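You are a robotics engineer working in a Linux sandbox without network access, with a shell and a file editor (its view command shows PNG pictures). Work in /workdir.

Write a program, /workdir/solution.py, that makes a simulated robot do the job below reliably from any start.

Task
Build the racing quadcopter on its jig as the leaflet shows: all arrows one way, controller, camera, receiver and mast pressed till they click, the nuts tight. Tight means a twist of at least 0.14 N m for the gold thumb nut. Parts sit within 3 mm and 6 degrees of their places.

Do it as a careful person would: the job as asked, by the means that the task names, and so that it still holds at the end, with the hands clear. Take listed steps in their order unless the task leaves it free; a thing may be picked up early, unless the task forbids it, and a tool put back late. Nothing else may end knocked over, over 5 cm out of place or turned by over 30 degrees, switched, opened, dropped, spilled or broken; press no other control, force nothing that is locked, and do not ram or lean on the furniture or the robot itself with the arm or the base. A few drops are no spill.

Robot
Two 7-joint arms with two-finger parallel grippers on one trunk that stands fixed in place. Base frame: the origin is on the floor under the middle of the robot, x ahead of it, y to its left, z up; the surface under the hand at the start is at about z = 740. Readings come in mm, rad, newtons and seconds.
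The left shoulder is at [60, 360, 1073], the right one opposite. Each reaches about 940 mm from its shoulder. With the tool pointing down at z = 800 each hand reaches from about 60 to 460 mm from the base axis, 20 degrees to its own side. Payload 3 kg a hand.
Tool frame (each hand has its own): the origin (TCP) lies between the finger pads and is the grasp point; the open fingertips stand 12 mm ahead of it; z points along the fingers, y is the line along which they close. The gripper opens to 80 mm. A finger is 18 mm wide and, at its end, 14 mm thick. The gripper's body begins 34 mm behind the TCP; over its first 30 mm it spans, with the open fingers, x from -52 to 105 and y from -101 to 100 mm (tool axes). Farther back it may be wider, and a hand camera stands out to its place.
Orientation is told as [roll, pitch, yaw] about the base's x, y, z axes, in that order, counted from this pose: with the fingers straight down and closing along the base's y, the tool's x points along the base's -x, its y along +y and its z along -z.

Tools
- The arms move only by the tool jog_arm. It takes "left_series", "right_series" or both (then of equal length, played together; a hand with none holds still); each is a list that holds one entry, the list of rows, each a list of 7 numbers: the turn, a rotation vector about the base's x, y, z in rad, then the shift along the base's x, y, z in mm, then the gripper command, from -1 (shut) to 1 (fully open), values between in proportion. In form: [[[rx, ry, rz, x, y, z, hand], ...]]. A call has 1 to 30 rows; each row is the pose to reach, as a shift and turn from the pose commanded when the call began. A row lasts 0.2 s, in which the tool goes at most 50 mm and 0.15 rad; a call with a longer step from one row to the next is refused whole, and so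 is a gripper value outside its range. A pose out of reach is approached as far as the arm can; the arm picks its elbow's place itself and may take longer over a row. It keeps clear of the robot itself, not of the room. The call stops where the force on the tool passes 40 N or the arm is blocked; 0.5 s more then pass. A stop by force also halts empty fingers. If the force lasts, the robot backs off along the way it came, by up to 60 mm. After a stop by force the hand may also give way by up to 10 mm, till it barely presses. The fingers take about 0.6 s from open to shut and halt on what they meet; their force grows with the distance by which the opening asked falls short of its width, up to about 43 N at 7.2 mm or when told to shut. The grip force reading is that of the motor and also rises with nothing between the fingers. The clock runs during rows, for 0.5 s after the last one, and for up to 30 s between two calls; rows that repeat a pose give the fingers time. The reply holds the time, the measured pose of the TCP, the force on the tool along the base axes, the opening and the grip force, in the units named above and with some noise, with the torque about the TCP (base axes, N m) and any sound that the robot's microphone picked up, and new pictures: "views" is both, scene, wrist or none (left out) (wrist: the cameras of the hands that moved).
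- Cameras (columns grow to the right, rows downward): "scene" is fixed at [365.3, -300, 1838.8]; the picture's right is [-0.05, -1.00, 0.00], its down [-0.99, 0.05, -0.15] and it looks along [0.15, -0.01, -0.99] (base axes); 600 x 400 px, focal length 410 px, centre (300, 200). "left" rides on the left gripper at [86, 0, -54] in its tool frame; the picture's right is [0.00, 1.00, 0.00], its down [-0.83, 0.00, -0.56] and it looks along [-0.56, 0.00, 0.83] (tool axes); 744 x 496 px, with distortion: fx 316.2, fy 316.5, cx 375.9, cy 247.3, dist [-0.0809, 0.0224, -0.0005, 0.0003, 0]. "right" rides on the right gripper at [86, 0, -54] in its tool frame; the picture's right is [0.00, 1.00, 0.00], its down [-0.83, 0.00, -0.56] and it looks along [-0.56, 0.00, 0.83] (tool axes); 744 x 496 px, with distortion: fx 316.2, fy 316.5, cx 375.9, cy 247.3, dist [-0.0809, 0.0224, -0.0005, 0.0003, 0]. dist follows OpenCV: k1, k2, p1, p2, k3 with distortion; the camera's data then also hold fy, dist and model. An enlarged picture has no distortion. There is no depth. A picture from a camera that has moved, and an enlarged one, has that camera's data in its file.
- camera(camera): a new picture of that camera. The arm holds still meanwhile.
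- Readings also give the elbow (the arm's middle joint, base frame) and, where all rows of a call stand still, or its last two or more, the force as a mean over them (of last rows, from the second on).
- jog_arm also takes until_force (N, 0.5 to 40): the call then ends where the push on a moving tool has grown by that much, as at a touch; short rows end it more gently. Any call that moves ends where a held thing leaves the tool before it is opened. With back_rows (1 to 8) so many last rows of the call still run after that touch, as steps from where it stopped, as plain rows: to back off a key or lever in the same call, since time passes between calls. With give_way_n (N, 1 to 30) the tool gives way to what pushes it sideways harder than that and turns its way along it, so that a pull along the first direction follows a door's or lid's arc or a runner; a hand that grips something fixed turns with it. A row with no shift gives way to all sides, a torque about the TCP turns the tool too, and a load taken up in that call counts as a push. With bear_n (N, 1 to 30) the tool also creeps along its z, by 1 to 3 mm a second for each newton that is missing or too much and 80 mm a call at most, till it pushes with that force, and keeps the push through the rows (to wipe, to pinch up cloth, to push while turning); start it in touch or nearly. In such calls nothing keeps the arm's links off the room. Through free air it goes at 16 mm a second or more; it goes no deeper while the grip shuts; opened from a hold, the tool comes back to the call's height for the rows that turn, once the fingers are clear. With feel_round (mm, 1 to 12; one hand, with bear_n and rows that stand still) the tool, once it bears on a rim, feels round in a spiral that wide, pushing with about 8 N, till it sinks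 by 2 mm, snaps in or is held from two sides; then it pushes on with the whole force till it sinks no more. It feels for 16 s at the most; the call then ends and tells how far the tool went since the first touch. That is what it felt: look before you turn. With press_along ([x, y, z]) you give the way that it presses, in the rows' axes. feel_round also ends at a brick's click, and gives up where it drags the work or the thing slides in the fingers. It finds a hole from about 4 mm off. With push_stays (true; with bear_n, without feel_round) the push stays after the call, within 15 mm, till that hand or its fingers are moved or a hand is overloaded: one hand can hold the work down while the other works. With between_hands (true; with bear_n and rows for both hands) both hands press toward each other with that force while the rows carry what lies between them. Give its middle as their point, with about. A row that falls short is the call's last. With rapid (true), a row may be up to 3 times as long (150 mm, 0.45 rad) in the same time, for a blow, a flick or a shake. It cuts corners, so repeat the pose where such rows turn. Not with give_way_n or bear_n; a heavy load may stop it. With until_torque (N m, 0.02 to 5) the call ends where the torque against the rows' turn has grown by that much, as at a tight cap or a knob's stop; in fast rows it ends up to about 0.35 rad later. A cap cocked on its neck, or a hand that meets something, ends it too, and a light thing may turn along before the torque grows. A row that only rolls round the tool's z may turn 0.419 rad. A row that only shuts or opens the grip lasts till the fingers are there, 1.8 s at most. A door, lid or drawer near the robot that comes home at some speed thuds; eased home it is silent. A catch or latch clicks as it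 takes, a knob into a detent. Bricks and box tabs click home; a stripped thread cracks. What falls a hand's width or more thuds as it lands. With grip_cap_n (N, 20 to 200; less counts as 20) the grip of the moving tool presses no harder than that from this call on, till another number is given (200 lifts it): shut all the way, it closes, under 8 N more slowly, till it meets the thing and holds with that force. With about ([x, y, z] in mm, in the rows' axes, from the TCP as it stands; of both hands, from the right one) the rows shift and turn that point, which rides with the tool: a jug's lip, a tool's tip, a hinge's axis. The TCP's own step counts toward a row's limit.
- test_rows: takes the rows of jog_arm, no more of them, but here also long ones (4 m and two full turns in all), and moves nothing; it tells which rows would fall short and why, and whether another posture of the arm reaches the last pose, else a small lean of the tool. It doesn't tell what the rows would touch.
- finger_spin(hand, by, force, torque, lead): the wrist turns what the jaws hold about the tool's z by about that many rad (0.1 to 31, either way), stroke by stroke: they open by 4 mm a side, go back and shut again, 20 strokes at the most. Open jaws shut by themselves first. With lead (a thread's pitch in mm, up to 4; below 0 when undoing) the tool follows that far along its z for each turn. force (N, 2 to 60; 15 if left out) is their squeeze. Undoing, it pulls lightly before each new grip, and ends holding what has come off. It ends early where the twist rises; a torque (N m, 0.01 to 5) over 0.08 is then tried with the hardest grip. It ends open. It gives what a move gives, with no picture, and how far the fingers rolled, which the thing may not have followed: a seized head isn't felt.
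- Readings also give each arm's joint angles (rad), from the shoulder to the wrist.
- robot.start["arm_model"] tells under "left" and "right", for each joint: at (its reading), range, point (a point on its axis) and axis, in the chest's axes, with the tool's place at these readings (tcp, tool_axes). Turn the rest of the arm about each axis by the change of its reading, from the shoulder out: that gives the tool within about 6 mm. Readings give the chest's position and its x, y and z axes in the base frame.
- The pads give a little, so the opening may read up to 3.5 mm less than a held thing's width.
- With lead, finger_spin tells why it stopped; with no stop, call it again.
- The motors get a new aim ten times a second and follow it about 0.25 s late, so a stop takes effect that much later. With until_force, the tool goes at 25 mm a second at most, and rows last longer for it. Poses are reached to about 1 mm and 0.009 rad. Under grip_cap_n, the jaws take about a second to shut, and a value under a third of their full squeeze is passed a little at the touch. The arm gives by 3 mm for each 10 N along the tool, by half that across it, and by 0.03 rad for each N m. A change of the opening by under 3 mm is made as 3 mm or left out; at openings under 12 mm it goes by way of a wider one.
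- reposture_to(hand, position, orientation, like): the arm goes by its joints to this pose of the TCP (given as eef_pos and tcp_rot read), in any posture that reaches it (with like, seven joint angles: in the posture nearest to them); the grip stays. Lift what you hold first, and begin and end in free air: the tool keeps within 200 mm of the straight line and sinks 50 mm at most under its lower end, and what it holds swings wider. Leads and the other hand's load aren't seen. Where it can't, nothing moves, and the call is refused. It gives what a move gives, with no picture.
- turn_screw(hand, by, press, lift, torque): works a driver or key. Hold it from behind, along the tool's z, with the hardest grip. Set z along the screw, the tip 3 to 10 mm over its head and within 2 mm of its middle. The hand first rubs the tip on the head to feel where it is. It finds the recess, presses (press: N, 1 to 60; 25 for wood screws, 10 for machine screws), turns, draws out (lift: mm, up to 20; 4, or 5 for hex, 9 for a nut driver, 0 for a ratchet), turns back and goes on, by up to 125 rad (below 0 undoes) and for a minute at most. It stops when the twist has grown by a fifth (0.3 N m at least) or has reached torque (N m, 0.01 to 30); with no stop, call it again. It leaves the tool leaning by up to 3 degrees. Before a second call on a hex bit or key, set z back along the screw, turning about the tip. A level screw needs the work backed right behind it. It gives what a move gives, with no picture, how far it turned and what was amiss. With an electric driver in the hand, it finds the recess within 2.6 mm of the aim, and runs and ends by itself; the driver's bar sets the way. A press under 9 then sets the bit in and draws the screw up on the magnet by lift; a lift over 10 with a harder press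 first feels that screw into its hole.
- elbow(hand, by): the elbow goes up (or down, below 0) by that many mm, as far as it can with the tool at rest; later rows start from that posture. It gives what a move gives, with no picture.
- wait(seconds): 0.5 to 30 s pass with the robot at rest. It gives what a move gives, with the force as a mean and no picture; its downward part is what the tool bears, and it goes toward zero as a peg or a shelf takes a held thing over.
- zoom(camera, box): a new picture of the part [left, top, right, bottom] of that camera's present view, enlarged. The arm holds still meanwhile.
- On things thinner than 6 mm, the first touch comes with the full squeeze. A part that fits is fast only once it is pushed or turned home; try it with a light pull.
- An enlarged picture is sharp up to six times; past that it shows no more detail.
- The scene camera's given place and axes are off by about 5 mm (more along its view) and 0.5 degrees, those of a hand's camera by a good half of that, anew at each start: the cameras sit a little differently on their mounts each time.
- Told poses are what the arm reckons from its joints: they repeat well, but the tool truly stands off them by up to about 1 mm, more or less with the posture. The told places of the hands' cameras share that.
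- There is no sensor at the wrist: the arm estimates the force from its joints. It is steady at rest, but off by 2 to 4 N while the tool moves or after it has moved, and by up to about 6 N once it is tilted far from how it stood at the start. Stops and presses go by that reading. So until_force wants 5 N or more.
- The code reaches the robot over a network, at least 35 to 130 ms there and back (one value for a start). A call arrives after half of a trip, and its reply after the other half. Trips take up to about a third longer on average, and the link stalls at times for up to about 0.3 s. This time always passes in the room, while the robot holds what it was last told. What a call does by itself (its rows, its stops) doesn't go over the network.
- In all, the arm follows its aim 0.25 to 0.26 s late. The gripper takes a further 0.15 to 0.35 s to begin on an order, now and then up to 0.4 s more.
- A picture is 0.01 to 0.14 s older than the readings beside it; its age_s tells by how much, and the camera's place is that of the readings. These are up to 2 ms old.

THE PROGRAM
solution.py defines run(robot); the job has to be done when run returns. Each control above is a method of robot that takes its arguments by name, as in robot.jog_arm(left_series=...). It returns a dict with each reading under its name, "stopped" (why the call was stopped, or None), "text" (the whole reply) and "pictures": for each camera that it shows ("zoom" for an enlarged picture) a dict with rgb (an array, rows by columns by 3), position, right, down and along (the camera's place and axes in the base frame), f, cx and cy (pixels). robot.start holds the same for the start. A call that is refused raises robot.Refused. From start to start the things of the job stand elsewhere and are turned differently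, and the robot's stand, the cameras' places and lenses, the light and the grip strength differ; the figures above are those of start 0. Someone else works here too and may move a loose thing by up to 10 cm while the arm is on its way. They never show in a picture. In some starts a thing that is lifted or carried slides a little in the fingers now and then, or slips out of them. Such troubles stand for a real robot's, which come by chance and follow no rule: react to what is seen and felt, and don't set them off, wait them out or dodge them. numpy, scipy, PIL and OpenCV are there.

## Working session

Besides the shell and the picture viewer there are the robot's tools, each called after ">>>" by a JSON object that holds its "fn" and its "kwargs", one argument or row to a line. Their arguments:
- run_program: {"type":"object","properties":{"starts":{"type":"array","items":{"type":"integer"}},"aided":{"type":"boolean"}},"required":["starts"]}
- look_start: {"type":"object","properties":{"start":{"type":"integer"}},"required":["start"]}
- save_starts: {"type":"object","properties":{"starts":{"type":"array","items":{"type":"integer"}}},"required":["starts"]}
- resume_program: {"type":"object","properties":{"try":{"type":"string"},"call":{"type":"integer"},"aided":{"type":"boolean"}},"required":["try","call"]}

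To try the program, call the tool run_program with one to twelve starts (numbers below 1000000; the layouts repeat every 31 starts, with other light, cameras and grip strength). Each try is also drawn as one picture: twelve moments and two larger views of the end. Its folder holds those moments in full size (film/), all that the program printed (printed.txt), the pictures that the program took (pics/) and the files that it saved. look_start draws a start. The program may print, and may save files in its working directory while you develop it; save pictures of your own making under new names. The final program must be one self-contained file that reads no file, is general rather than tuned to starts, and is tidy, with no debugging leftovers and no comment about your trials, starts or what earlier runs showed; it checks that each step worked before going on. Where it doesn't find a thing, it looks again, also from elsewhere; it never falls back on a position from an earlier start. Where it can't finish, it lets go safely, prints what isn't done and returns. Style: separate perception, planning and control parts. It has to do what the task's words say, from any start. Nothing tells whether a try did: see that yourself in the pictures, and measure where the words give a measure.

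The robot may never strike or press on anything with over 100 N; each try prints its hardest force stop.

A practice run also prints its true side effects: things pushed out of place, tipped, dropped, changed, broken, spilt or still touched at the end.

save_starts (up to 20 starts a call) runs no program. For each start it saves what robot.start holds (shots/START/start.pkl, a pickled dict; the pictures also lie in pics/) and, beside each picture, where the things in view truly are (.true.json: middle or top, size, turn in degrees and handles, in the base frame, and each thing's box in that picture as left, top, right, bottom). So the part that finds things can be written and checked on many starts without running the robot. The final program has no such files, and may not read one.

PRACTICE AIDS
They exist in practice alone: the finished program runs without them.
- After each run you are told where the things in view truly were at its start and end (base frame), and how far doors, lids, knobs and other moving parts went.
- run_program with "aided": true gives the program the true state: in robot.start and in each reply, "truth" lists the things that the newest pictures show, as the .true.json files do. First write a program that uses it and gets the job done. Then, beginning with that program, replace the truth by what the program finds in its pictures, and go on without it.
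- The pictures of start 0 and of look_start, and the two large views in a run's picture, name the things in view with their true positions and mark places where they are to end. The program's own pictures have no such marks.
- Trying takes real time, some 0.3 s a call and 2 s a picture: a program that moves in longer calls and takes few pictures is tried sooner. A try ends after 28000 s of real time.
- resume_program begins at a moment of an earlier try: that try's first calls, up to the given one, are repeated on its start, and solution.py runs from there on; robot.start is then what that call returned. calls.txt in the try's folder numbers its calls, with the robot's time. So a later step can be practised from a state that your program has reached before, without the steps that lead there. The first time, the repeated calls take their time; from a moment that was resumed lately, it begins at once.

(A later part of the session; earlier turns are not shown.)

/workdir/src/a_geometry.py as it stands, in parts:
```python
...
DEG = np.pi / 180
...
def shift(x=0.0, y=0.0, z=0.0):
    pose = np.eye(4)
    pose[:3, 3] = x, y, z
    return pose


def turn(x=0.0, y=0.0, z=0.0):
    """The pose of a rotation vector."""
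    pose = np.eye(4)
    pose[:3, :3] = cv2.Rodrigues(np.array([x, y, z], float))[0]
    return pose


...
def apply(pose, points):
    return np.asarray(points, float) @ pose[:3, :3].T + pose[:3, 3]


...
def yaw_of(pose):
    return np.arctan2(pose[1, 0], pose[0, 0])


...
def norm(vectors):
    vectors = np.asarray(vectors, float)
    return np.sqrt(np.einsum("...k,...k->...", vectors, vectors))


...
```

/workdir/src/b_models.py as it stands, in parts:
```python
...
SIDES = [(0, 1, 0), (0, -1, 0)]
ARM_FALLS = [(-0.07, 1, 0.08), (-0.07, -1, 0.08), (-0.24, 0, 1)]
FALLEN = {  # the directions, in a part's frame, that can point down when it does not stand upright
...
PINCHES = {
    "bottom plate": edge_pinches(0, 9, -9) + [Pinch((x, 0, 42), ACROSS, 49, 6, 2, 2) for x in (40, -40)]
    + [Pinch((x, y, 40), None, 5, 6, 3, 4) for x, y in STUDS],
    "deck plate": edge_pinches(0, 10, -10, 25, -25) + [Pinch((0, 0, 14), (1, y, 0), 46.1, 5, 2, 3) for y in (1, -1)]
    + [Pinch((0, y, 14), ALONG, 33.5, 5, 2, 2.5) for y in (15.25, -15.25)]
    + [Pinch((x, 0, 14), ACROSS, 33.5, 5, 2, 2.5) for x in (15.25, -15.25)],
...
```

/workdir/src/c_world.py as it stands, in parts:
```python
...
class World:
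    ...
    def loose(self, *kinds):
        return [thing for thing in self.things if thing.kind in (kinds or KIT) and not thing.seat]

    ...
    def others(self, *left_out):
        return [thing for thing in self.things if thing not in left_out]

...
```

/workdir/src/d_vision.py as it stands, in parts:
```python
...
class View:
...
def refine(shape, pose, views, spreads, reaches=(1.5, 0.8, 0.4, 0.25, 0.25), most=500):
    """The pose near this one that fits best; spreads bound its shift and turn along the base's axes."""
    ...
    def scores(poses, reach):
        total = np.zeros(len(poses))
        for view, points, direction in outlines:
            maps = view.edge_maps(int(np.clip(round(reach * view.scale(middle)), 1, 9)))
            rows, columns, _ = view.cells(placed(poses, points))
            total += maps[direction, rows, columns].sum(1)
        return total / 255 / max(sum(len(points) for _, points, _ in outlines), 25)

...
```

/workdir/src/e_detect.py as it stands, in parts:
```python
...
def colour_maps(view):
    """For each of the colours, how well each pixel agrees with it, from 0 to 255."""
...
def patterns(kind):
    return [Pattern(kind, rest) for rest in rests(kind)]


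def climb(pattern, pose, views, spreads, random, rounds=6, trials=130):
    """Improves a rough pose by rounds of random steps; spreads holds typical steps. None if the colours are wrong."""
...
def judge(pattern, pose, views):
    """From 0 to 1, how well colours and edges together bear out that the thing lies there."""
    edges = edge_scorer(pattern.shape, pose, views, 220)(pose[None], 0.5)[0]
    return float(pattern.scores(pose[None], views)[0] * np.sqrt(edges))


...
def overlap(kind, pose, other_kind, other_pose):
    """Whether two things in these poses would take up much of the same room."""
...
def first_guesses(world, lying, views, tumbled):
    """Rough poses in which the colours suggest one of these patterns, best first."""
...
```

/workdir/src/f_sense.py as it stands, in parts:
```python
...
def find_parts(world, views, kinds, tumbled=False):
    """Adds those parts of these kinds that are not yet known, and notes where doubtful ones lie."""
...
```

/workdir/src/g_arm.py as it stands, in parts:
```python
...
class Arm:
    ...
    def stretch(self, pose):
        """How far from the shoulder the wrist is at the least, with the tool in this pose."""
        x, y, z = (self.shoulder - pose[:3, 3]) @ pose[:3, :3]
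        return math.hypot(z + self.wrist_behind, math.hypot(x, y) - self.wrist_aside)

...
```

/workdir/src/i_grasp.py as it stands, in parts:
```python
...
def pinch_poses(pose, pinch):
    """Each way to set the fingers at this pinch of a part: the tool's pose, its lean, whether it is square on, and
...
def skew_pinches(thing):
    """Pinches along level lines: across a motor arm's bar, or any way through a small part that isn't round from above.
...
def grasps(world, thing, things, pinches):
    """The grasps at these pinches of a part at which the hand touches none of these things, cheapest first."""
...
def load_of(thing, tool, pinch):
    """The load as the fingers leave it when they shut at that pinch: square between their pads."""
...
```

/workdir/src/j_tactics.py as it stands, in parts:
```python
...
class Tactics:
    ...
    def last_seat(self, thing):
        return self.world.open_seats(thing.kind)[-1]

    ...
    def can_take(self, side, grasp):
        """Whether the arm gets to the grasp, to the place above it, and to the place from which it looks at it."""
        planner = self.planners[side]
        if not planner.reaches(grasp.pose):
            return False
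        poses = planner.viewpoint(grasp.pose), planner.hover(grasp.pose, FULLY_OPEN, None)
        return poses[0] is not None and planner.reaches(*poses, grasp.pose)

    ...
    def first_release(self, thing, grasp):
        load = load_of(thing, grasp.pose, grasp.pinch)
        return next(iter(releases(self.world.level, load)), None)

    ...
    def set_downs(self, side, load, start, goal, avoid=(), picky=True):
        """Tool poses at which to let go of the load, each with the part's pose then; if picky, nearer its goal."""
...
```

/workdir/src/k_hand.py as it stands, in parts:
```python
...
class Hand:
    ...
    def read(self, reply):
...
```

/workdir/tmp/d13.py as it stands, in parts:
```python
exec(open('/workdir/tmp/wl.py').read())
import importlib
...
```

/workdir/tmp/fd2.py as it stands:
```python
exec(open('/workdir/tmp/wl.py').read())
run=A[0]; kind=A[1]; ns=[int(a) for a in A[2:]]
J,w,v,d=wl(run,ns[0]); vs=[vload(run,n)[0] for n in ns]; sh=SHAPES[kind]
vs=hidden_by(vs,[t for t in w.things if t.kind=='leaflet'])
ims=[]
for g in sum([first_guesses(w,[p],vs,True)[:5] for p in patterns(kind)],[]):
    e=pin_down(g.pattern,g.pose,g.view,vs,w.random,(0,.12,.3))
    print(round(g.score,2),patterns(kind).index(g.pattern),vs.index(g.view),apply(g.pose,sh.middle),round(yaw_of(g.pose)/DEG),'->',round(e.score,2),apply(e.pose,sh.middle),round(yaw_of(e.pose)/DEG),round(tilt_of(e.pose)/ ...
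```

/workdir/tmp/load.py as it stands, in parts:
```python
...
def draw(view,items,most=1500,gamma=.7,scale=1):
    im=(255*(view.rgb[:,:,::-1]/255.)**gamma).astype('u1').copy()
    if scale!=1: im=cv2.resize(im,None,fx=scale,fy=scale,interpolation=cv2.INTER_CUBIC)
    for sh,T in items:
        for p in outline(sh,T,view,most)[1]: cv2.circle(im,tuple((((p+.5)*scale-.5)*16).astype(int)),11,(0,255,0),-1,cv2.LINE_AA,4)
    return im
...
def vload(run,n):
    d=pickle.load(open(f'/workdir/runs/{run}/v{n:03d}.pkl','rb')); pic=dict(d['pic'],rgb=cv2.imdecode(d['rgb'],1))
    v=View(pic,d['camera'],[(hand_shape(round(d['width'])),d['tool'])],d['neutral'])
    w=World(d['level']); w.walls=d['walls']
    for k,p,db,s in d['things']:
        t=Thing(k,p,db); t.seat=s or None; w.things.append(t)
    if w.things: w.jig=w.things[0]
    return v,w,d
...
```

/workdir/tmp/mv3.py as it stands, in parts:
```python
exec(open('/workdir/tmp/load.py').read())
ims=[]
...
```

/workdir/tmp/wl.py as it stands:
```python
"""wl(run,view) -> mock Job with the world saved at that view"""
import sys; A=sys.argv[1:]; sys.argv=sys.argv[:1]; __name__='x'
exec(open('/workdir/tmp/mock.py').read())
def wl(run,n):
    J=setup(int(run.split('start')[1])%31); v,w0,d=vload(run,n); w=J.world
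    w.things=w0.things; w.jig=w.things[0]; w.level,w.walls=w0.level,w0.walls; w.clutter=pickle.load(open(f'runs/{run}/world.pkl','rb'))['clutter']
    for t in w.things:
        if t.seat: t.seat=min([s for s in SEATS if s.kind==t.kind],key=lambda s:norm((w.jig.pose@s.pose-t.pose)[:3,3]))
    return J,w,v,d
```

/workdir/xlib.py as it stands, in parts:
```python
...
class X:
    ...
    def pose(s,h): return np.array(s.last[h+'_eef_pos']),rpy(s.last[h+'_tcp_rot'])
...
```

View /workdir/tmp/o.png

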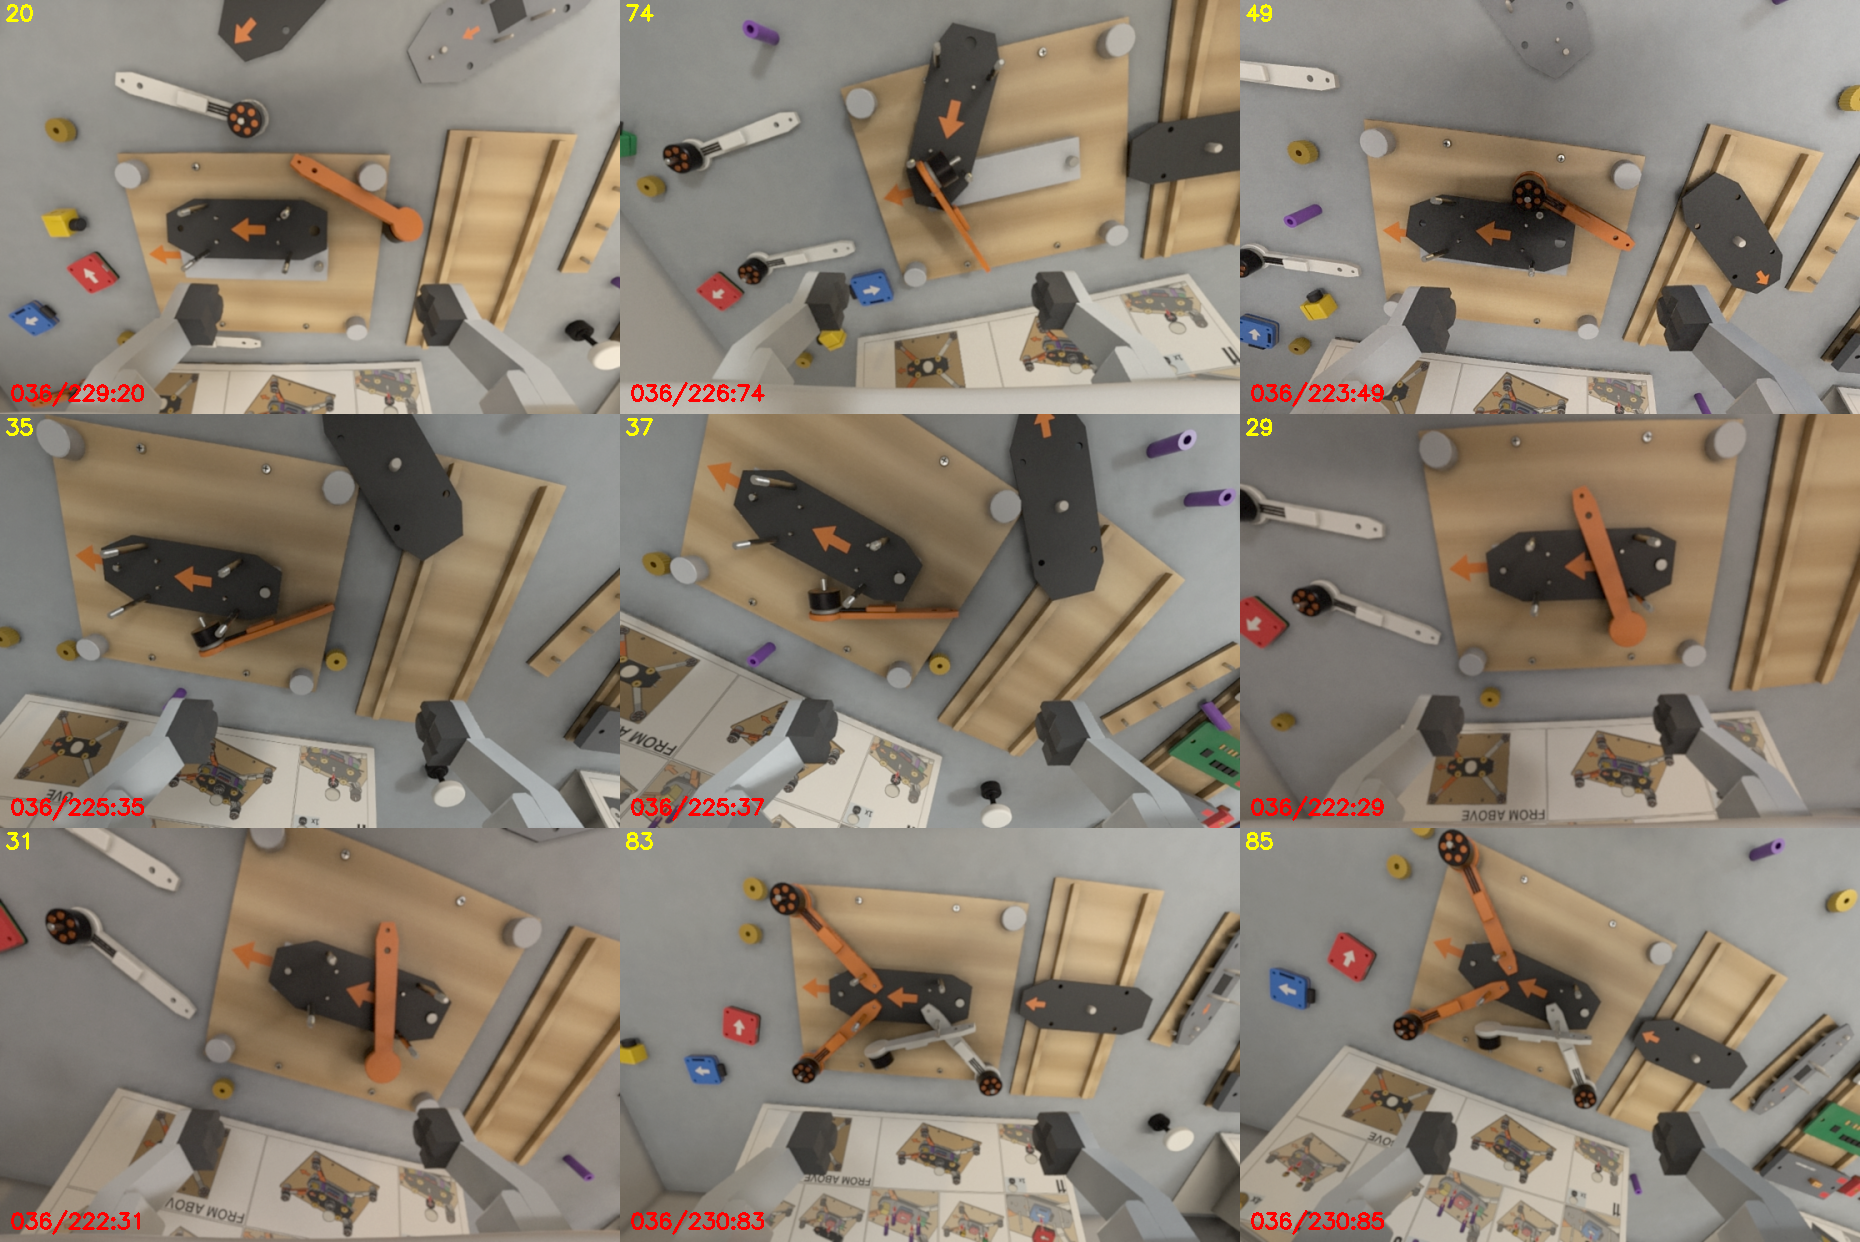

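```bash
cd /workdir; export OMP_NUM_THREADS=1; for s in 222 225 230; do echo == $s;  awk '/inject/{f=1;n=0} f&&n++<14{a[n]=$0} END{for(i=1;i<=14;i++)print a[i]}' runs/036_start$s/log.txt | cut -c1-150; done; python3 tmp/fd2.py 036_start222 "orange arm" 29 30 31 | cut -c1-200; cat tmp/why.py
```

```text
== 222
 212.9 inject orange arm [ 703. -148.  858.]
 212.9 dropped orange arm [ 703. -148.  858.]
 212.9 find again orange arm [ 703. -148.  740.]
   view 29
   view 30
   view 31
 222.2 stock gone [] missing ['orange arm']
 222.2 found orange arm [ 643. -129.  766.] 0.35 53
 222.2 found orange arm [ 627. -115.  755.] 0.35 166
   view 32
   view 33
 235.9 stock gone [] missing ['orange arm']
 235.9 found orange arm [655. -89. 789.] 0.38 98
 235.9 found orange arm [663. -87. 783.] 0.4 98
== 225
 287.8 inject orange arm [675. -10. 849.]
 287.8 dropped orange arm [675. -10. 849.]
 287.8 find again orange arm [675. -10. 740.]
   view 35
   view 36
   view 37
 297.8 stock gone ['standoff'] missing ['orange arm', 'standoff']
 297.8 found orange arm [676. -61. 757.] 0.72 109
 297.8 found standoff [610. 327. 758.] 0.77 146
 297.8 tidy orange arm [676. -61. 757.]
 297.8 blocked orange arm [676. -61. 757.] ['orange arm']
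 297.8   stroke blockers None
 297.8 blocked orange arm [676. -61. 757.] ['orange arm']
 297.8   stroke blockers None
== 230
 618.7 inject white arm [671. -85. 841.]
 618.7 dropped white arm [671. -85. 841.]
 618.7 find again white arm [671. -85. 740.]
   view 83
   view 84
   view 85
 629.1 stock gone [] missing ['white arm']
 629.1 found white arm [711. -96. 761.] 0.57 96
 629.1 tidy white arm [711. -96. 761.]
 629.1 blocked white arm [711. -96. 761.] ['white arm']
 629.1   stroke blockers None
 629.1 blocked white arm [711. -96. 761.] ['white arm']
 629.1   stroke blockers None
 468.2 found white arm [ 657. -136.  775.] 0.44 79
0.79 0 0 [ 650.3  -120.36  775.  ] -113 -> 0.33 [ 652.5  -119.13  775.  ] -110 0 [0.77] [False] ['bottom plate'] ['bottom plate']
0.78 0 2 [ 651.84 -119.13  769.  ] -113 -> 0.33 [ 652.92 -118.96  769.02] -110 0 [0.77] [False] ['bottom plate'] ['bottom plate']
0.76 0 1 [ 647.85 -125.83  793.  ] -111 -> 0.32 [ 654.37 -122.4   777.91] -109 9 [0.78] [False] ['bottom plate'] ['bottom plate']
0.76 0 2 [ 653.82 -125.15  793.  ] -126 -> 0.28 [ 651.09 -122.99  793.  ] -122 0 [0.76] [False] ['bottom plate'] ['bottom plate']
0.73 0 1 [ 651.52 -127.08  808.  ] -121 -> 0.28 [ 653.56 -120.91  794.45] -111 15 [0.77] [False] ['bottom plate'] []
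0.78 1 2 [ 661.38 -126.19  769.21] -120 -> 0.31 [ 661.25 -128.62  769.98] -116 105 [0.79] [False] [] []
0.77 1 0 [615.07 -97.7  754.21] 24 -> 0.41 [ 624.   -100.38  762.02] 24 122 [0.76] [False] [] []
0.77 1 1 [ 610.18 -106.31  775.21] 22 -> 0.4 [ 617.66 -103.18  762.68] 24 123 [0.77] [False] [] []
0.77 1 1 [ 663.6  -125.54  775.21] -119 -> 0.29 [ 665.6  -125.24  770.01] -117 100 [0.76] [False] [] []
0.73 1 0 [696.42 -99.44 766.21] -140 -> 0.36 [ 699.92 -102.36  757.33] -148 52 [0.77] [False] [] []
0.81 2 2 [681.83 -81.81 763.21] -171 -> 0.38 [671.88 -86.07 784.99] 154 84 [0.83] [False] [] []
0.8 2 2 [682.33 -79.58 775.21] -167 -> 0.42 [670.75 -85.3  773.84] -154 88 [0.85] [False] [] []
0.8 2 1 [681.87 -78.95 757.21] -166 -> 0.42 [669.47 -86.31 777.22] -155 88 [0.84] [False] [] []
0.79 2 0 [694.76 -69.18 754.21] -168 -> 0.34 [682.99 -81.73 754.21] -170 95 [0.79] [False] [] []
0.78 2 0 [683.77 -82.08 754.21] -175 -> 0.41 [664.48 -88.63 782.84] -154 87 [0.81] [False] [] ['bottom plate']
0.76 3 2 [674.04 -98.17 757.16] -142 -> 0.36 [ 669.52 -101.11  765.04] -142 157 [0.79] [False] [] []
0.76 3 1 [ 603.4  -124.38  757.16] 9 -> 0.32 [ 601.86 -121.01  757.14] 9 167 [0.75] [False] [] []
0.75 3 2 [ 605.92 -120.36  757.16] 8 -> 0.4 [ 614.29 -118.92  756.31] 12 165 [0.72] [False] [] []
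0.74 3 0 [677.52 -95.21 769.16] -140 -> 0.36 [ 669.26 -101.51  767.59] -142 157 [0.79] [False] [] []
0.73 3 0 [ 612.64 -118.13  751.16] 1 -> 0.37 [ 614.99 -115.03  752.26] 9 155 [0.67] [False] [] []
exec(open('/workdir/tmp/feas.py').read().split("for n in [int")[0])
n=int(sys.argv[1]); kind=sys.argv[2]; side=sys.argv[3] if len(sys.argv)>3 else 'right'
w=wload(n); st=pickle.load(open(f'shots/{n}/start.pkl','rb')); arms={s:Arm(st,s) for s in('left','right')}
pl={s:Planner(w,arms[s],arms[o].balls(arms[o].posture(PARKS[o]))) for s,o in(('left','right'),('right','left'))}
fix=[t for t in w.things if t.kind not in KIT]
t=max(w.loose(kind),key=lambda t:t.middle[0]); t.put(t.pose,.4); print(t.middle,arms[side].limits.tolist())
if kind in('power board','controller','receiver','camera'): PINCHES[kind]=skew(t)
tab={}
for g in grasps(w,t,fix):
    q=arms[side].posture(g.pose); h=round(heading_of(g.pose)/DEG/15); l=round(np.arcsin(g.pose[2,0])/DEG)
    if q is None: r='.'
    else:
        a=arms[side]; m=np.minimum(q-a.limits[:,0],a.limits[:,1]-q)
        r=f'q{m.argmin()+1}' if m.min()<.22 else 'W' if not pl[side].arm_clear(q) else ''
        r=str(round(norm(a.forward(q)[1][5]-a.shoulder)))+r
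    tab.setdefault(l,{})[h]=r
for l in sorted(tab): print(l,' '.join(f'{h*15}:{r}' for h,r in sorted(tab[l].items())))
```

```bash
cd /workdir; export OMP_NUM_THREADS=1; cat > tmp/cm.py <<'E'
exec(open('/workdir/tmp/load.py').read())
ims=[]
for a in sys.argv[1:]:
    r,n,c=a.split(':'); v,w,d=vload(r.replace('/','_start'),int(n)); m=colour_maps(v)[COLOURS.index(c)]
    ims+= [cv2.resize(v.rgb[:,:,::-1],(620,413)),cv2.resize(cv2.cvtColor(m,cv2.COLOR_GRAY2BGR),(620,413))]
cv2.imwrite('/workdir/tmp/o.png',np.vstack([np.hstack(ims[i:i+2]) for i in range(0,len(ims),2)]))
E
python3 tmp/cm.py 036/222:29:orange 036/222:31:orange 036/230:83:white; cat src/d_vision.py | sed -n 1,240p
```

```text
# =====================================================================================
# Perception, part 1: pictures, and fitting a shape's edges to them
# =====================================================================================

Fit = namedtuple("Fit", "pose score")


class View:
    """A picture with the pose of its camera (x right, y down, z ahead)."""

    def __init__(self, picture, camera, hiders=(), neutral=None):
        self.rgb = np.ascontiguousarray(picture["rgb"])
        self.focal = float(picture["f"]), float(picture.get("fy", picture["f"]))
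        self.centre = float(picture["cx"]), float(picture["cy"])
        self.lens = [float(term) for term in picture.get("dist", np.zeros(5))]
        self.size = np.array(self.rgb.shape[1::-1])
        self.camera = camera
        self.hiders = list(hiders)
        self.neutral = neutral
        self.mask, self.cache = None, {}

    @property
    def eye(self):
        return self.camera[:3, 3]

    def pixels(self, local):
        """Where points given in the camera's frame show."""
        depth = np.maximum(local[..., 2], 1e-3)
        x, y = local[..., 0] / depth, local[..., 1] / depth
        k1, k2, p1, p2, _ = self.lens
        if k1:
            r2 = np.minimum(x * x + y * y, 4)
            gain = 1 + r2 * (k1 + k2 * r2) + 2 * (p1 * y + p2 * x)
            x, y = x * gain + p2 * r2, y * gain + p1 * r2
        return np.stack([x * self.focal[0] + self.centre[0], y * self.focal[1] + self.centre[1]], -1)

    def project(self, points):
        return self.pixels((points - self.eye) @ self.camera[:3, :3])

    def cells(self, points):
        """The row and column at which each point shows, and whether it does; they are 0 where not."""
        pixels = self.project(points)
        columns = np.minimum(np.maximum(pixels[..., 0] + 0.5, 0), self.size[0] - 1).astype(np.intp)
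        rows = np.minimum(np.maximum(pixels[..., 1] + 0.5, 0), self.size[1] - 1).astype(np.intp)
        return rows, columns, self.unhidden()[rows, columns]

    def sees(self, points):
        return self.cells(points)[2]

    def covered(self, bodies):
        """The pixels that these (shape, pose) pairs cover, as ones."""
        mask = np.zeros(self.size[::-1], np.uint8)
        for shape, pose in bodies:
            for solid in shape.solids:
                local = apply(inverse(self.camera) @ pose, solid.rims)
                pixels = np.clip(self.pixels(local[local[:, 2] > 5]), -3000, 3000)
                if len(pixels) > 2:
                    cv2.fillConvexPoly(mask, cv2.convexHull(np.round(pixels).astype(np.int32)), 1)
        return mask

    def unhidden(self):
        """The pixels, short of the border, that nothing known to be in the way covers."""
        if self.mask is None:
            self.mask = cv2.dilate(self.covered(self.hiders), np.ones((5, 5), np.uint8), borderValue=1) == 0
        return self.mask

    def behind(self, bodies):
        """The same view with more things in the way."""
        other = copy.copy(self)
        other.hiders, other.mask = self.hiders + list(bodies), None
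        return other

    def within(self, frame):
        """The same view, for poses that are given in that frame."""
        self.unhidden()
        other = copy.copy(self)
        other.camera = inverse(frame) @ self.camera
        return other

    def on_level(self, pixels, z):
        """Where the rays through these pixels meet the height z."""
        matrix = np.array([[self.focal[0], 0, self.centre[0]], [0, self.focal[1], self.centre[1]], [0, 0, 1]])
        rays = cv2.undistortPoints(np.array(pixels, float).reshape(-1, 1, 2), matrix, np.array(self.lens))[:, 0]
        rays = at_height(rays, 1) @ self.camera[:3, :3].T
        return self.eye + rays * ((z - self.eye[2]) / np.minimum(rays[:, 2], -1e-3))[:, None]

    def scale(self, point):
        """Pixels to a millimetre at that point."""
        return self.focal[0] / max(apply(inverse(self.camera), point)[2], 20)

    def tones(self, blur):
        """The picture, smoothed, on a scale that gives edges in dark places their due."""
        if blur not in self.cache:
            smooth = cv2.GaussianBlur(self.rgb.astype(np.float32), (0, 0), blur)
            self.cache[blur] = np.sqrt((smooth + 4) / (self.rgb.mean() + 4)).astype(np.float32)
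        return self.cache[blur]

    def edge_maps(self, reach):
        """For eight directions, how clear an edge lies within so many pixels, from 0 to 255."""
        key = ("edges", reach)
        if key not in self.cache:
            tones = self.tones(1.0)
            across, down = (cv2.Sobel(tones, cv2.CV_32F, *way, scale=1 / 8) for way in ((1, 0), (0, 1)))
            xx, xy, yy = ((a * b).sum(2) for a, b in ((across, across), (across, down), (down, down)))
            strength = np.sqrt(xx + yy)
            ridge = np.maximum(strength - cv2.GaussianBlur(strength, (0, 0), 3.0) * 0.8, 0)
            clear = ridge / (ridge + 0.008)
            direction = np.arctan2(2 * xy, xx - yy)
            disc = cv2.getStructuringElement(cv2.MORPH_ELLIPSE, (2 * reach + 1,) * 2)
            maps = []
            for k in range(8):
                agree = np.clip(np.cos(direction - k * np.pi / 4) * 2.5 - 1.2, 0, 1)
                spread = cv2.dilate((clear * agree).astype(np.float32), disc)
                maps.append((255 * cv2.GaussianBlur(spread, (0, 0), 0.5 + 0.4 * reach)).astype(np.uint8))
            self.cache[key] = np.array(maps)
        return self.cache[key]

    def edge_offsets(self, pixels, normals, reach):
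        """The likeliest edge across each pixel: its offset, strength, and whether it gets brighter."""
        span = int(np.ceil(1.5 * reach)) + 3
        steps = np.arange(-span, span + 1, dtype=np.float32)
        line = pixels[:, None] + steps[None, :, None] * normals[:, None]
        side = normals[:, None, ::-1] * [1, -1]
        profile = sum(cv2.remap(self.tones(0.8), (line + k * side).astype(np.float32), None, cv2.INTER_LINEAR,
                                borderMode=cv2.BORDER_REPLICATE) for k in (-1.2, 0, 1.2)) / 3
        change = (profile[:, 2:] - profile[:, :-2]) / 2
        slope = norm(change)
        before, here, after = slope[:, :-2], slope[:, 1:-1], slope[:, 2:]
        peak = (here >= before) & (here > after)
        offset = steps[2:-2] + np.where(peak, (before - after) / np.minimum(2 * (before - 2 * here + after), -1e-9), 0)
        merit = peak * here / (here + 0.03) * np.exp(-0.5 * (offset / reach) ** 2)
        rows, best = np.arange(len(pixels)), merit.argmax(1)
        return offset[rows, best], (here * peak)[rows, best], np.sign(change[rows, best + 1].sum(1))


def outline(shape, pose, view, most):
    """The shape's edge points that show in the view: their indices, pixels and normals in the picture."""
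    seen = shape.edges_seen(apply(inverse(pose), view.eye), most)
    seen = seen[view.sees(apply(pose, shape.points[seen]))]
    pixels = view.project(apply(pose, shape.points[seen]))
    along = unit(view.project(apply(pose, shape.points[seen] + 0.1 * shape.tangents[seen])) - pixels)
    return seen, pixels, along[:, ::-1] * [1, -1]


def align(sights, spreads, reaches, most=500):
    """Finds the numbers that bring shapes' edges onto the edges in pictures.

    A sight is (shape, view, place), where place(numbers) is the shape's pose in the camera's frame.
    The numbers start at zero, and are expected to stay within their spreads. Each reach (mm) is one
    round of matching. Returns the numbers and the share of edge points that matched.
    """
    count = len(spreads)
    spreads = np.r_[spreads, 0.3]
    numbers = np.zeros(count + 1)
    for reach in reaches:
        matches = []
        for shape, view, place in sights:
            pose = view.camera @ place(numbers[:count])
            seen, pixels, normals = outline(shape, pose, view, most)
            if len(seen):
                window = float(np.clip(reach * view.scale(apply(pose, shape.middle)), 1.2, 25))
                offset, strength, polarity = view.edge_offsets(pixels, normals, window)
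                matches.append((view, place, shape.points[seen], normals, (pixels * normals).sum(1) + offset,
                                strength, polarity, np.full(len(seen), window)))
        if not matches:
            return numbers[:count], 0.0

        def misses(trial):
            return np.concatenate([(view.pixels(apply(place(trial[:count]), points)) * normals).sum(1)
                                   - found + trial[count] * polarity
                                   for view, place, points, normals, found, _, polarity, _ in matches])

        strength, window = (np.concatenate([match[k] for match in matches]) for k in (5, 7))
        trust = strength ** 2 / (strength ** 2 + 0.015 ** 2)
        miss = misses(numbers)
        slopes = np.stack([(misses(numbers + 1e-3 * step) - miss) * 1e3 for step in np.diag(spreads)], 1)
        change = np.zeros(count + 1)
        for tolerance in (1.0, 0.6, 0.4, 0.4):
            left = miss + slopes @ change
            weights = trust / (1 + (left / (tolerance * window)) ** 2) ** 2 / (0.8 + 0.2 * window) ** 2
            normal = slopes.T @ (slopes * weights[:, None]) + np.eye(count + 1)
            change = -np.linalg.solve(normal, slopes.T @ (weights * miss) + numbers / spreads)
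        numbers = numbers + change * spreads
    matched = float(np.mean(trust / (1 + ((miss + slopes @ change) / window) ** 4)))
    return numbers[:count], matched


def refine(shape, pose, views, spreads, reaches=(1.5, 0.8, 0.4, 0.25, 0.25), most=500):
    """The pose near this one that fits best; spreads bound its shift and turn along the base's axes."""
    pivot = shift(*shape.middle)

    def changed(step):
        return moved(pose @ pivot, step) @ inverse(pivot)

    sights = [(shape, view, lambda step, back=inverse(view.camera): back @ changed(step)) for view in views]
    step, score = align(sights, np.array(spreads, float), reaches, most)
    return Fit(changed(step), score)


def edge_scorer(shape, pose, views, most):
    """A function that tells how well the edges agree with the pictures, for each of many poses near this one."""
    middle, outlines = apply(pose, shape.middle), []
    for view in views:
        seen, _, normals = outline(shape, pose, view, most)
        outlines.append((view, shape.points[seen], np.round(np.arctan2(*normals.T[::-1]) * 8 / np.pi).astype(int) % 8))

    def scores(poses, reach):
        total = np.zeros(len(poses))
        for view, points, direction in outlines:
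            maps = view.edge_maps(int(np.clip(round(reach * view.scale(middle)), 1, 9)))
            rows, columns, _ = view.cells(placed(poses, points))
            total += maps[direction, rows, columns].sum(1)
        return total / 255 / max(sum(len(points) for _, points, _ in outlines), 25)

    return scores


def stepped(shape, pose, steps):
    """The poses after many steps, each a shift and a turn about the shape's middle."""
    middle = apply(pose, shape.middle)
    poses = np.tile(np.eye(4), (len(steps), 1, 1))
    spins = Rotation.from_rotvec(steps[:, 3:]).as_matrix()
    poses[:, :3, :3] = spins @ pose[:3, :3]
    poses[:, :3, 3] = spins @ (pose[:3, 3] - middle) + middle + steps[:, :3]
    return poses


def grid(*ranges):
    """All steps on a grid; each of six ranges is (extent, pitch), or 0 for none."""
    axes = [np.arange(-int(r[0] / r[1]), int(r[0] / r[1]) + 1) * r[1] if r else [0.0] for r in ranges]
    return np.array(list(itertools.product(*axes)))


def best_step(shape, pose, views, steps, reach, most=160):
    """The pose after the step that suits the pictures' edges best, and its score."""
    poses, scorer = stepped(shape, pose, steps), edge_scorer(shape, pose, views, most)
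    scores = np.concatenate([scorer(poses[first:first + 1000], reach) for first in range(0, len(poses), 1000)])
    return poses[scores.argmax()], scores.max()
```

View /workdir/tmp/o.png

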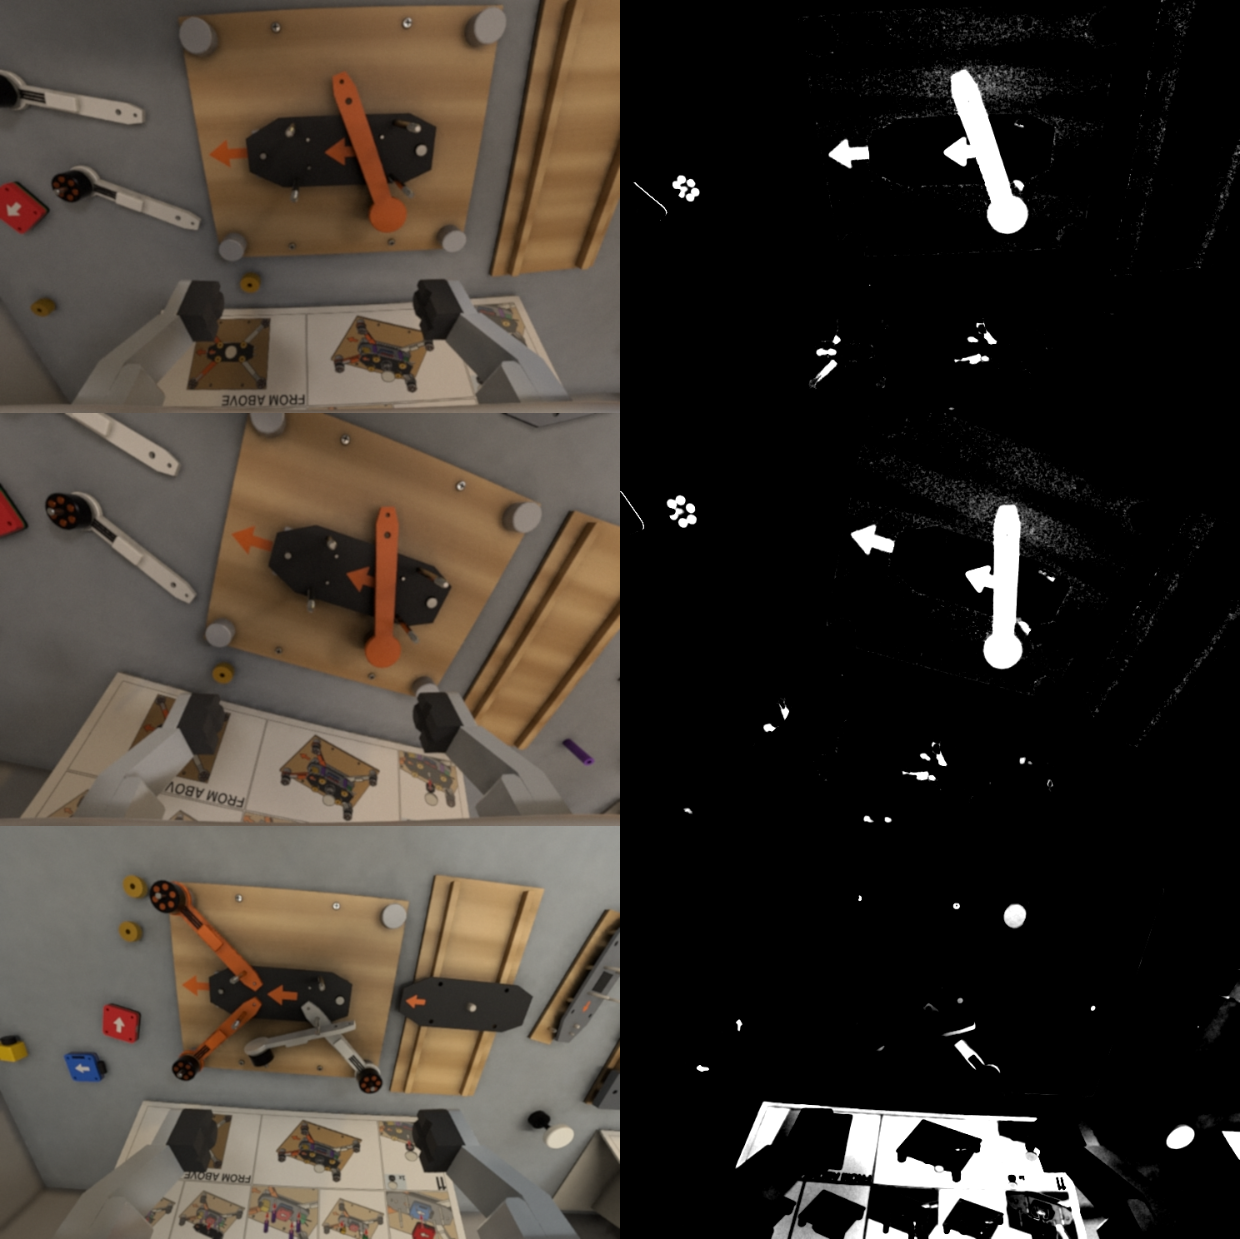

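```bash
cd /workdir; export OMP_NUM_THREADS=1; cat > tmp/d20.py <<'E'
exec(open('/workdir/tmp/wl.py').read())
run='036_start222'; kind='orange arm'; ns=[29,30,31]
J,w,v,d=wl(run,ns[0]); vs=[vload(run,n)[0] for n in ns]; sh=SHAPES[kind]
print([t for t in d['truth'] if 'orange' in t['name']])
p=patterns(kind)[3]; print(p.areas if hasattr(p,'areas') else p.area,p.powers,p.groups.sum(0),p.keys)
T=shift(655,-101,760)@turn(z=20*DEG)@turn(x=np.pi)@shift(*-sh.middle)
for k in range(3):
    r=climb(p,T,vs,np.diag([5,5,5,.2,.2,.1]),w.random,9); f=refine(sh,r,vs,[2,2,2,.2,.2,.1],(2.5,1.5,1),200)
    print(apply(f.pose,sh.middle),f.pose[2,:3],yaw_of(f.pose)/DEG,f.score,p.scores(f.pose[None],vs),judge(p,f.pose,vs),[p.scores(f.pose[None],[v]) for v in vs],overlap(kind,f.pose,'bottom plate',[t for t in w.things if t.kind=='bottom plate'][0].pose))
for g in first_guesses(w,[p],vs,True)[:10]: print(round(g.score,2),vs.index(g.view),apply(g.pose,sh.middle),round(yaw_of(g.pose)/DEG),p.scores(g.pose[None],[g.view]))
cv2.imwrite('tmp/o.png',np.hstack([draw(v,[(sh,f.pose)]) for v in vs[:2]]))
E
python3 tmp/d20.py; sed -n 1,280p src/a_geometry.py | grep -n "def \|^class " | head -70
```

```text
[{'name': 'orange motor arm', 'centre': [655.0, -101.0, 756.0], 'size': [132.0, 31.0, 34.0], 'yaw': 20.0, 'tilt': 172, 'foot_top_z': [729.0, 782.0]}, {'name': 'orange motor arm', 'centre': [361.0, -232.0, 757.0], 'size': [132.0, 31.0, 34.0], 'yaw': -104.0, 'tilt': 0, 'foot_top_z': [740.0, 774.0]}]
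2291.0 [0.43 0.14 0.43] [42. 16. 36.] {np.int32(1): np.float64(2291.0)}
[ 647.79 -104.34  751.9 ] [-0.27  0.05 -0.96] 23.010789025323696 0.39371743479913407 [0.74] 0.4954155153781839 [array([0.56]), array([0.76]), array([0.75])] False
[ 644.53 -106.37  753.21] [-0.22  0.1  -0.97] 22.517425816518173 0.37205495020241713 [0.76] 0.49802071176661333 [array([0.62]), array([0.79]), array([0.75])] False
[ 648.46 -104.68  753.48] [-0.27  0.08 -0.96] 22.629090431480808 0.4134299890741061 [0.74] 0.4876705609049921 [array([0.59]), array([0.75]), array([0.72])] False
0.78 1 [ 631.45 -106.67  745.16] 9 [0.79]
0.78 0 [676.66 -93.59 751.16] -139 [0.71]
0.77 0 [ 609.47 -116.9   748.16] -5 [0.74]
0.76 2 [680.14 -92.07 745.16] -140 [0.76]
0.75 2 [ 607.03 -119.59  757.16] -3 [0.75]
0.73 1 [678.19 -85.94 754.16] -138 [0.72]
0.7 2 [ 596.07 -130.39  772.16] 7 [0.67]
0.65 1 [703.32 -39.27 748.16] -91 [0.67]
0.63 0 [ 592.19 -117.81  748.16] 6 [0.61]
0.62 1 [ 650.22 -219.79  745.16] 95 [0.61]
23:def shift(x=0.0, y=0.0, z=0.0):
29:def turn(x=0.0, y=0.0, z=0.0):
36:def motion(step):
43:def flat(x, y, z, yaw):
47:def inverse(pose):
54:def apply(pose, points):
58:def placed(poses, points):
63:def raised(pose, height):
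67:def moved(pose, step):
74:def step_between(start, end):
80:def yaw_of(pose):
84:def heading_of(tool):
89:def tilt_of(pose): return np.arccos(np.clip(pose[2, 2], -1, 1))  #dev
90:def wrap(angle):
94:def norm(vectors):
99:def unit(vectors):
103:def cross(a, b):
109:def circle(x, y, radius, corners=None):
114:def mirrored(half):
119:def at_height(outline, z):
123:def prism(outline, low, high):
127:def box(x0, x1, y0, y1, z0, z1):
131:def lathe(x, y, *profile):
137:def cylinder(x, y, radius, low, high):
141:def rod(start, end, radius):
149:def rounded_box(x0, x1, y0, y1, z0, z1, radius):
155:def lowest(shape, pose):
159:class Solid:
162:    def __init__(self, corners):
174:    def gaps(self, points):
178:    def skin(self, spacing):
188:    def heights(self, pose, places):
195:    def hides(self, points, eye, grown):
210:class Shape:
217:    def __init__(self, solids, marks=(), spacing=1.0, trusted=None):
250:    def hides(self, points, eye, grown=-0.05):
256:    def edges_seen(self, eye, most):
264:    def gaps(self, points):
267:    def relief(self, pose, pitch=1.0):
```

```bash
cd /workdir; export OMP_NUM_THREADS=1; sed -i 's/(-0.07, -1, 0.08), (-0.24, 0, 1)\]/(-0.07, -1, 0.08), (0, 0, 1)]/' src/b_models.py; python3 tmp/fd2.py 036_start222 "orange arm" 29 30 31 | tail -5 | cut -c1-200
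cat > tmp/d21.py <<'E'
exec(open('/workdir/tmp/wl.py').read())
run,n,kind=A[0],int(A[1]),A[2]
J,w,v,d=wl(run,n)
if len(A)>3:
    class L2:
        def __call__(s,*a): print(*a)
    vs=[vload(run,int(k))[0] for k in A[3:]]; l0=log; log=L2(); find_parts(w,vs,[kind],True); log=l0
t=min(w.loose(kind),key=lambda t:norm(t.middle-w.jig.middle)); print(t.middle,t.pose[2,:3],t.doubt,[(x['centre'],x['yaw'],x['tilt']) for x in d['truth'] if NAMES.get(x['name'])==kind])
for doubt in (t.doubt,0.4):
  t.put(t.pose,doubt); print('doubt',doubt)
  for ps in (PINCHES[kind],skew_pinches(t)):
    for p in ps:
        gs=grasps(w,t,w.others(t),[p]); ok=[(s,g) for g in gs for s in('right','left') if J.tactics.planners[s].arm.stretch(g.pose)<WRIST_REACH and J.tactics.can_take(s,g)]
        rel=[(s,g,J.tactics.first_release(t,g)) for s,g in ok]; rel=[r for r in rel if r[2]]
        sd=sum(any(J.tactics.set_downs(s,load_of(t,g.pose,g.pinch),g.pose,J.tactics.last_seat(t))) for s,g,r in rel[:3])
        print(np.round(p.point),p.skew,round(p.width,1),'poses',len(list(pinch_poses(t.pose,p))),'alone',len(grasps(w,t,[],[p])),'free',len(gs),'take',len(ok),'rel',[r[2].turns for r in rel][:5],'sd',sd)
E
python3 tmp/d21.py 036_start229 24 "orange arm"; python3 tmp/d21.py 036_start225 38 "orange arm"; python3 tmp/d21.py 036_start230 85 "white arm" 83 84 85
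```

```text
0.86 3 1 [ 658.98 -100.55  757.  ] 25 -> 0.83 [ 654.65 -100.31  756.12] 20 172 [0.95] [False] [] []
0.83 3 1 [672.6  -92.62 757.  ] 24 -> 0.82 [653.43 -97.6  757.51] 20 164 [0.95] [False] [] []
0.83 3 2 [ 630.15 -109.5   757.  ] -158 -> 0.64 [ 627.92 -108.35  754.71] -159 169 [0.85] [False] [] []
0.81 3 0 [666.85 -94.15 757.  ] 22 -> 0.83 [ 654.8  -100.8   755.98] 20 172 [0.94] [False] [] []
0.78 3 2 [ 640.96 -107.    757.  ] -156 -> 0.62 [ 628.09 -111.02  756.43] -158 177 [0.85] [False] [] []
[ 587.08 -126.79  747.47] [ 0.11  0.65 -0.75] 0.4 [([908.0, -539.0, 757.0], 114.0, 0), ([587.0, -126.0, 749.0], 62.0, 139)]
doubt 0.4
[46.  0.  2.] False 15.4 poses 0 alone 0 free 0 take 0 rel [] sd 0
[30.  0.  2.] False 15.8 poses 0 alone 0 free 0 take 0 rel [] sd 0
[62.  0.  2.] False 14.9 poses 0 alone 0 free 0 take 0 rel [] sd 0
[96  0 17] False 27.8 poses 36 alone 0 free 0 take 0 rel [] sd 0
[47  0  5] False 10 poses 0 alone 0 free 0 take 0 rel [] sd 0
[72.  0.  3.] False 6.6 poses 0 alone 0 free 0 take 0 rel [] sd 0
[47.  0.  4.] True 14.7 poses 18 alone 15 free 0 take 0 rel [] sd 0
[40.  0.  4.] True 14.6 poses 18 alone 15 free 0 take 0 rel [] sd 0
[54.  0.  4.] True 14.7 poses 18 alone 15 free 0 take 0 rel [] sd 0
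[62.  0.  4.] True 14.7 poses 18 alone 16 free 0 take 0 rel [] sd 0
[30.  0.  4.] True 14.5 poses 18 alone 14 free 0 take 0 rel [] sd 0
doubt 0.4
[46.  0.  2.] False 15.4 poses 0 alone 0 free 0 take 0 rel [] sd 0
[30.  0.  2.] False 15.8 poses 0 alone 0 free 0 take 0 rel [] sd 0
[62.  0.  2.] False 14.9 poses 0 alone 0 free 0 take 0 rel [] sd 0
[96  0 17] False 27.8 poses 36 alone 0 free 0 take 0 rel [] sd 0
[47  0  5] False 10 poses 0 alone 0 free 0 take 0 rel [] sd 0
[72.  0.  3.] False 6.6 poses 0 alone 0 free 0 take 0 rel [] sd 0
[47.  0.  4.] True 14.7 poses 18 alone 15 free 0 take 0 rel [] sd 0
[40.  0.  4.] True 14.6 poses 18 alone 15 free 0 take 0 rel [] sd 0
[54.  0.  4.] True 14.7 poses 18 alone 15 free 0 take 0 rel [] sd 0
[62.  0.  4.] True 14.7 poses 18 alone 16 free 0 take 0 rel [] sd 0
[30.  0.  4.] True 14.5 poses 18 alone 14 free 0 take 0 rel [] sd 0
[675.91 -60.66 756.78] [-0.02  0.95 -0.32] 1.5 [([674.0, -61.0, 757.0], -61.0, 95), ([445.0, -112.0, 757.0], 161.0, 0)]
doubt 1.5
[46.  0.  2.] False 15.4 poses 0 alone 0 free 0 take 0 rel [] sd 0
[30.  0.  2.] False 15.8 poses 0 alone 0 free 0 take 0 rel [] sd 0
[62.  0.  2.] False 14.9 poses 0 alone 0 free 0 take 0 rel [] sd 0
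[96  0 17] False 27.8 poses 18 alone 0 free 0 take 0 rel [] sd 0
[47  0  5] False 10 poses 18 alone 4 free 0 take 0 rel [] sd 0
[72.  0.  3.] False 6.6 poses 18 alone 1 free 0 take 0 rel [] sd 0
[47.  0.  5.] True 12.5 poses 18 alone 14 free 0 take 0 rel [] sd 0
[40.  0.  5.] True 12.7 poses 18 alone 15 free 0 take 0 rel [] sd 0
[54.  0.  5.] True 12.7 poses 18 alone 15 free 0 take 0 rel [] sd 0
[62.  0.  5.] True 12.7 poses 18 alone 14 free 0 take 0 rel [] sd 0
[30.  0.  5.] True 12.7 poses 18 alone 15 free 0 take 0 rel [] sd 0
doubt 0.4
[46.  0.  2.] False 15.4 poses 0 alone 0 free 0 take 0 rel [] sd 0
[30.  0.  2.] False 15.8 poses 0 alone 0 free 0 take 0 rel [] sd 0
[62.  0.  2.] False 14.9 poses 0 alone 0 free 0 take 0 rel [] sd 0
[96  0 17] False 27.8 poses 18 alone 0 free 0 take 0 rel [] sd 0
[47  0  5] False 10 poses 18 alone 15 free 0 take 0 rel [] sd 0
[72.  0.  3.] False 6.6 poses 18 alone 4 free 0 take 0 rel [] sd 0
[47.  0.  5.] True 12.5 poses 18 alone 15 free 0 take 0 rel [] sd 0
[40.  0.  5.] True 12.7 poses 18 alone 16 free 0 take 0 rel [] sd 0
[54.  0.  5.] True 12.7 poses 18 alone 15 free 0 take 0 rel [] sd 0
[62.  0.  5.] True 12.7 poses 18 alone 15 free 0 take 0 rel [] sd 0
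[30.  0.  5.] True 12.7 poses 18 alone 16 free 0 take 0 rel [] sd 0
found white arm [710. -96. 763.] 0.58 95
[709.96 -95.51 763.24] [-0.16 -0.98 -0.09] 1.5 [([704.0, -48.0, 778.0], 45.0, 0), ([708.0, -95.0, 769.0], -68.0, 94)]
doubt 1.5
[46.  0.  2.] False 15.4 poses 0 alone 0 free 0 take 0 rel [] sd 0
[30.  0.  2.] False 15.8 poses 0 alone 0 free 0 take 0 rel [] sd 0
[62.  0.  2.] False 14.9 poses 0 alone 0 free 0 take 0 rel [] sd 0
[96  0 17] False 27.8 poses 18 alone 0 free 0 take 0 rel [] sd 0
[47  0  5] False 10 poses 18 alone 15 free 2 take 4 rel [1, 1, 1, 1] sd 3
[72.  0.  3.] False 6.6 poses 18 alone 4 free 0 take 0 rel [] sd 0
[47. -0.  5.] True 10.7 poses 18 alone 14 free 2 take 4 rel [1, 1, 1, 1] sd 3
[40. -0.  5.] True 10.8 poses 18 alone 14 free 1 take 1 rel [1] sd 1
[54. -0.  5.] True 10.8 poses 18 alone 15 free 0 take 0 rel [] sd 0
[62. -0.  5.] True 10.8 poses 18 alone 13 free 0 take 0 rel [] sd 0
[30. -0.  5.] True 10.8 poses 18 alone 15 free 0 take 0 rel [] sd 0
doubt 0.4
[46.  0.  2.] False 15.4 poses 0 alone 0 free 0 take 0 rel [] sd 0
[30.  0.  2.] False 15.8 poses 0 alone 0 free 0 take 0 rel [] sd 0
[62.  0.  2.] False 14.9 poses 0 alone 0 free 0 take 0 rel [] sd 0
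[96  0 17] False 27.8 poses 18 alone 0 free 0 take 0 rel [] sd 0
[47  0  5] False 10 poses 18 alone 15 free 2 take 4 rel [1, 1, 1, 1] sd 3
[72.  0.  3.] False 6.6 poses 18 alone 9 free 0 take 0 rel [] sd 0
[47. -0.  5.] True 10.7 poses 18 alone 15 free 2 take 4 rel [1, 1, 1, 1] sd 3
[40. -0.  5.] True 10.8 poses 18 alone 15 free 1 take 1 rel [1] sd 1
[54. -0.  5.] True 10.8 poses 18 alone 15 free 0 take 0 rel [] sd 0
[62. -0.  5.] True 10.8 poses 18 alone 13 free 0 take 0 rel [] sd 0
[30. -0.  5.] True 10.8 poses 18 alone 15 free 0 take 0 rel [] sd 0
```

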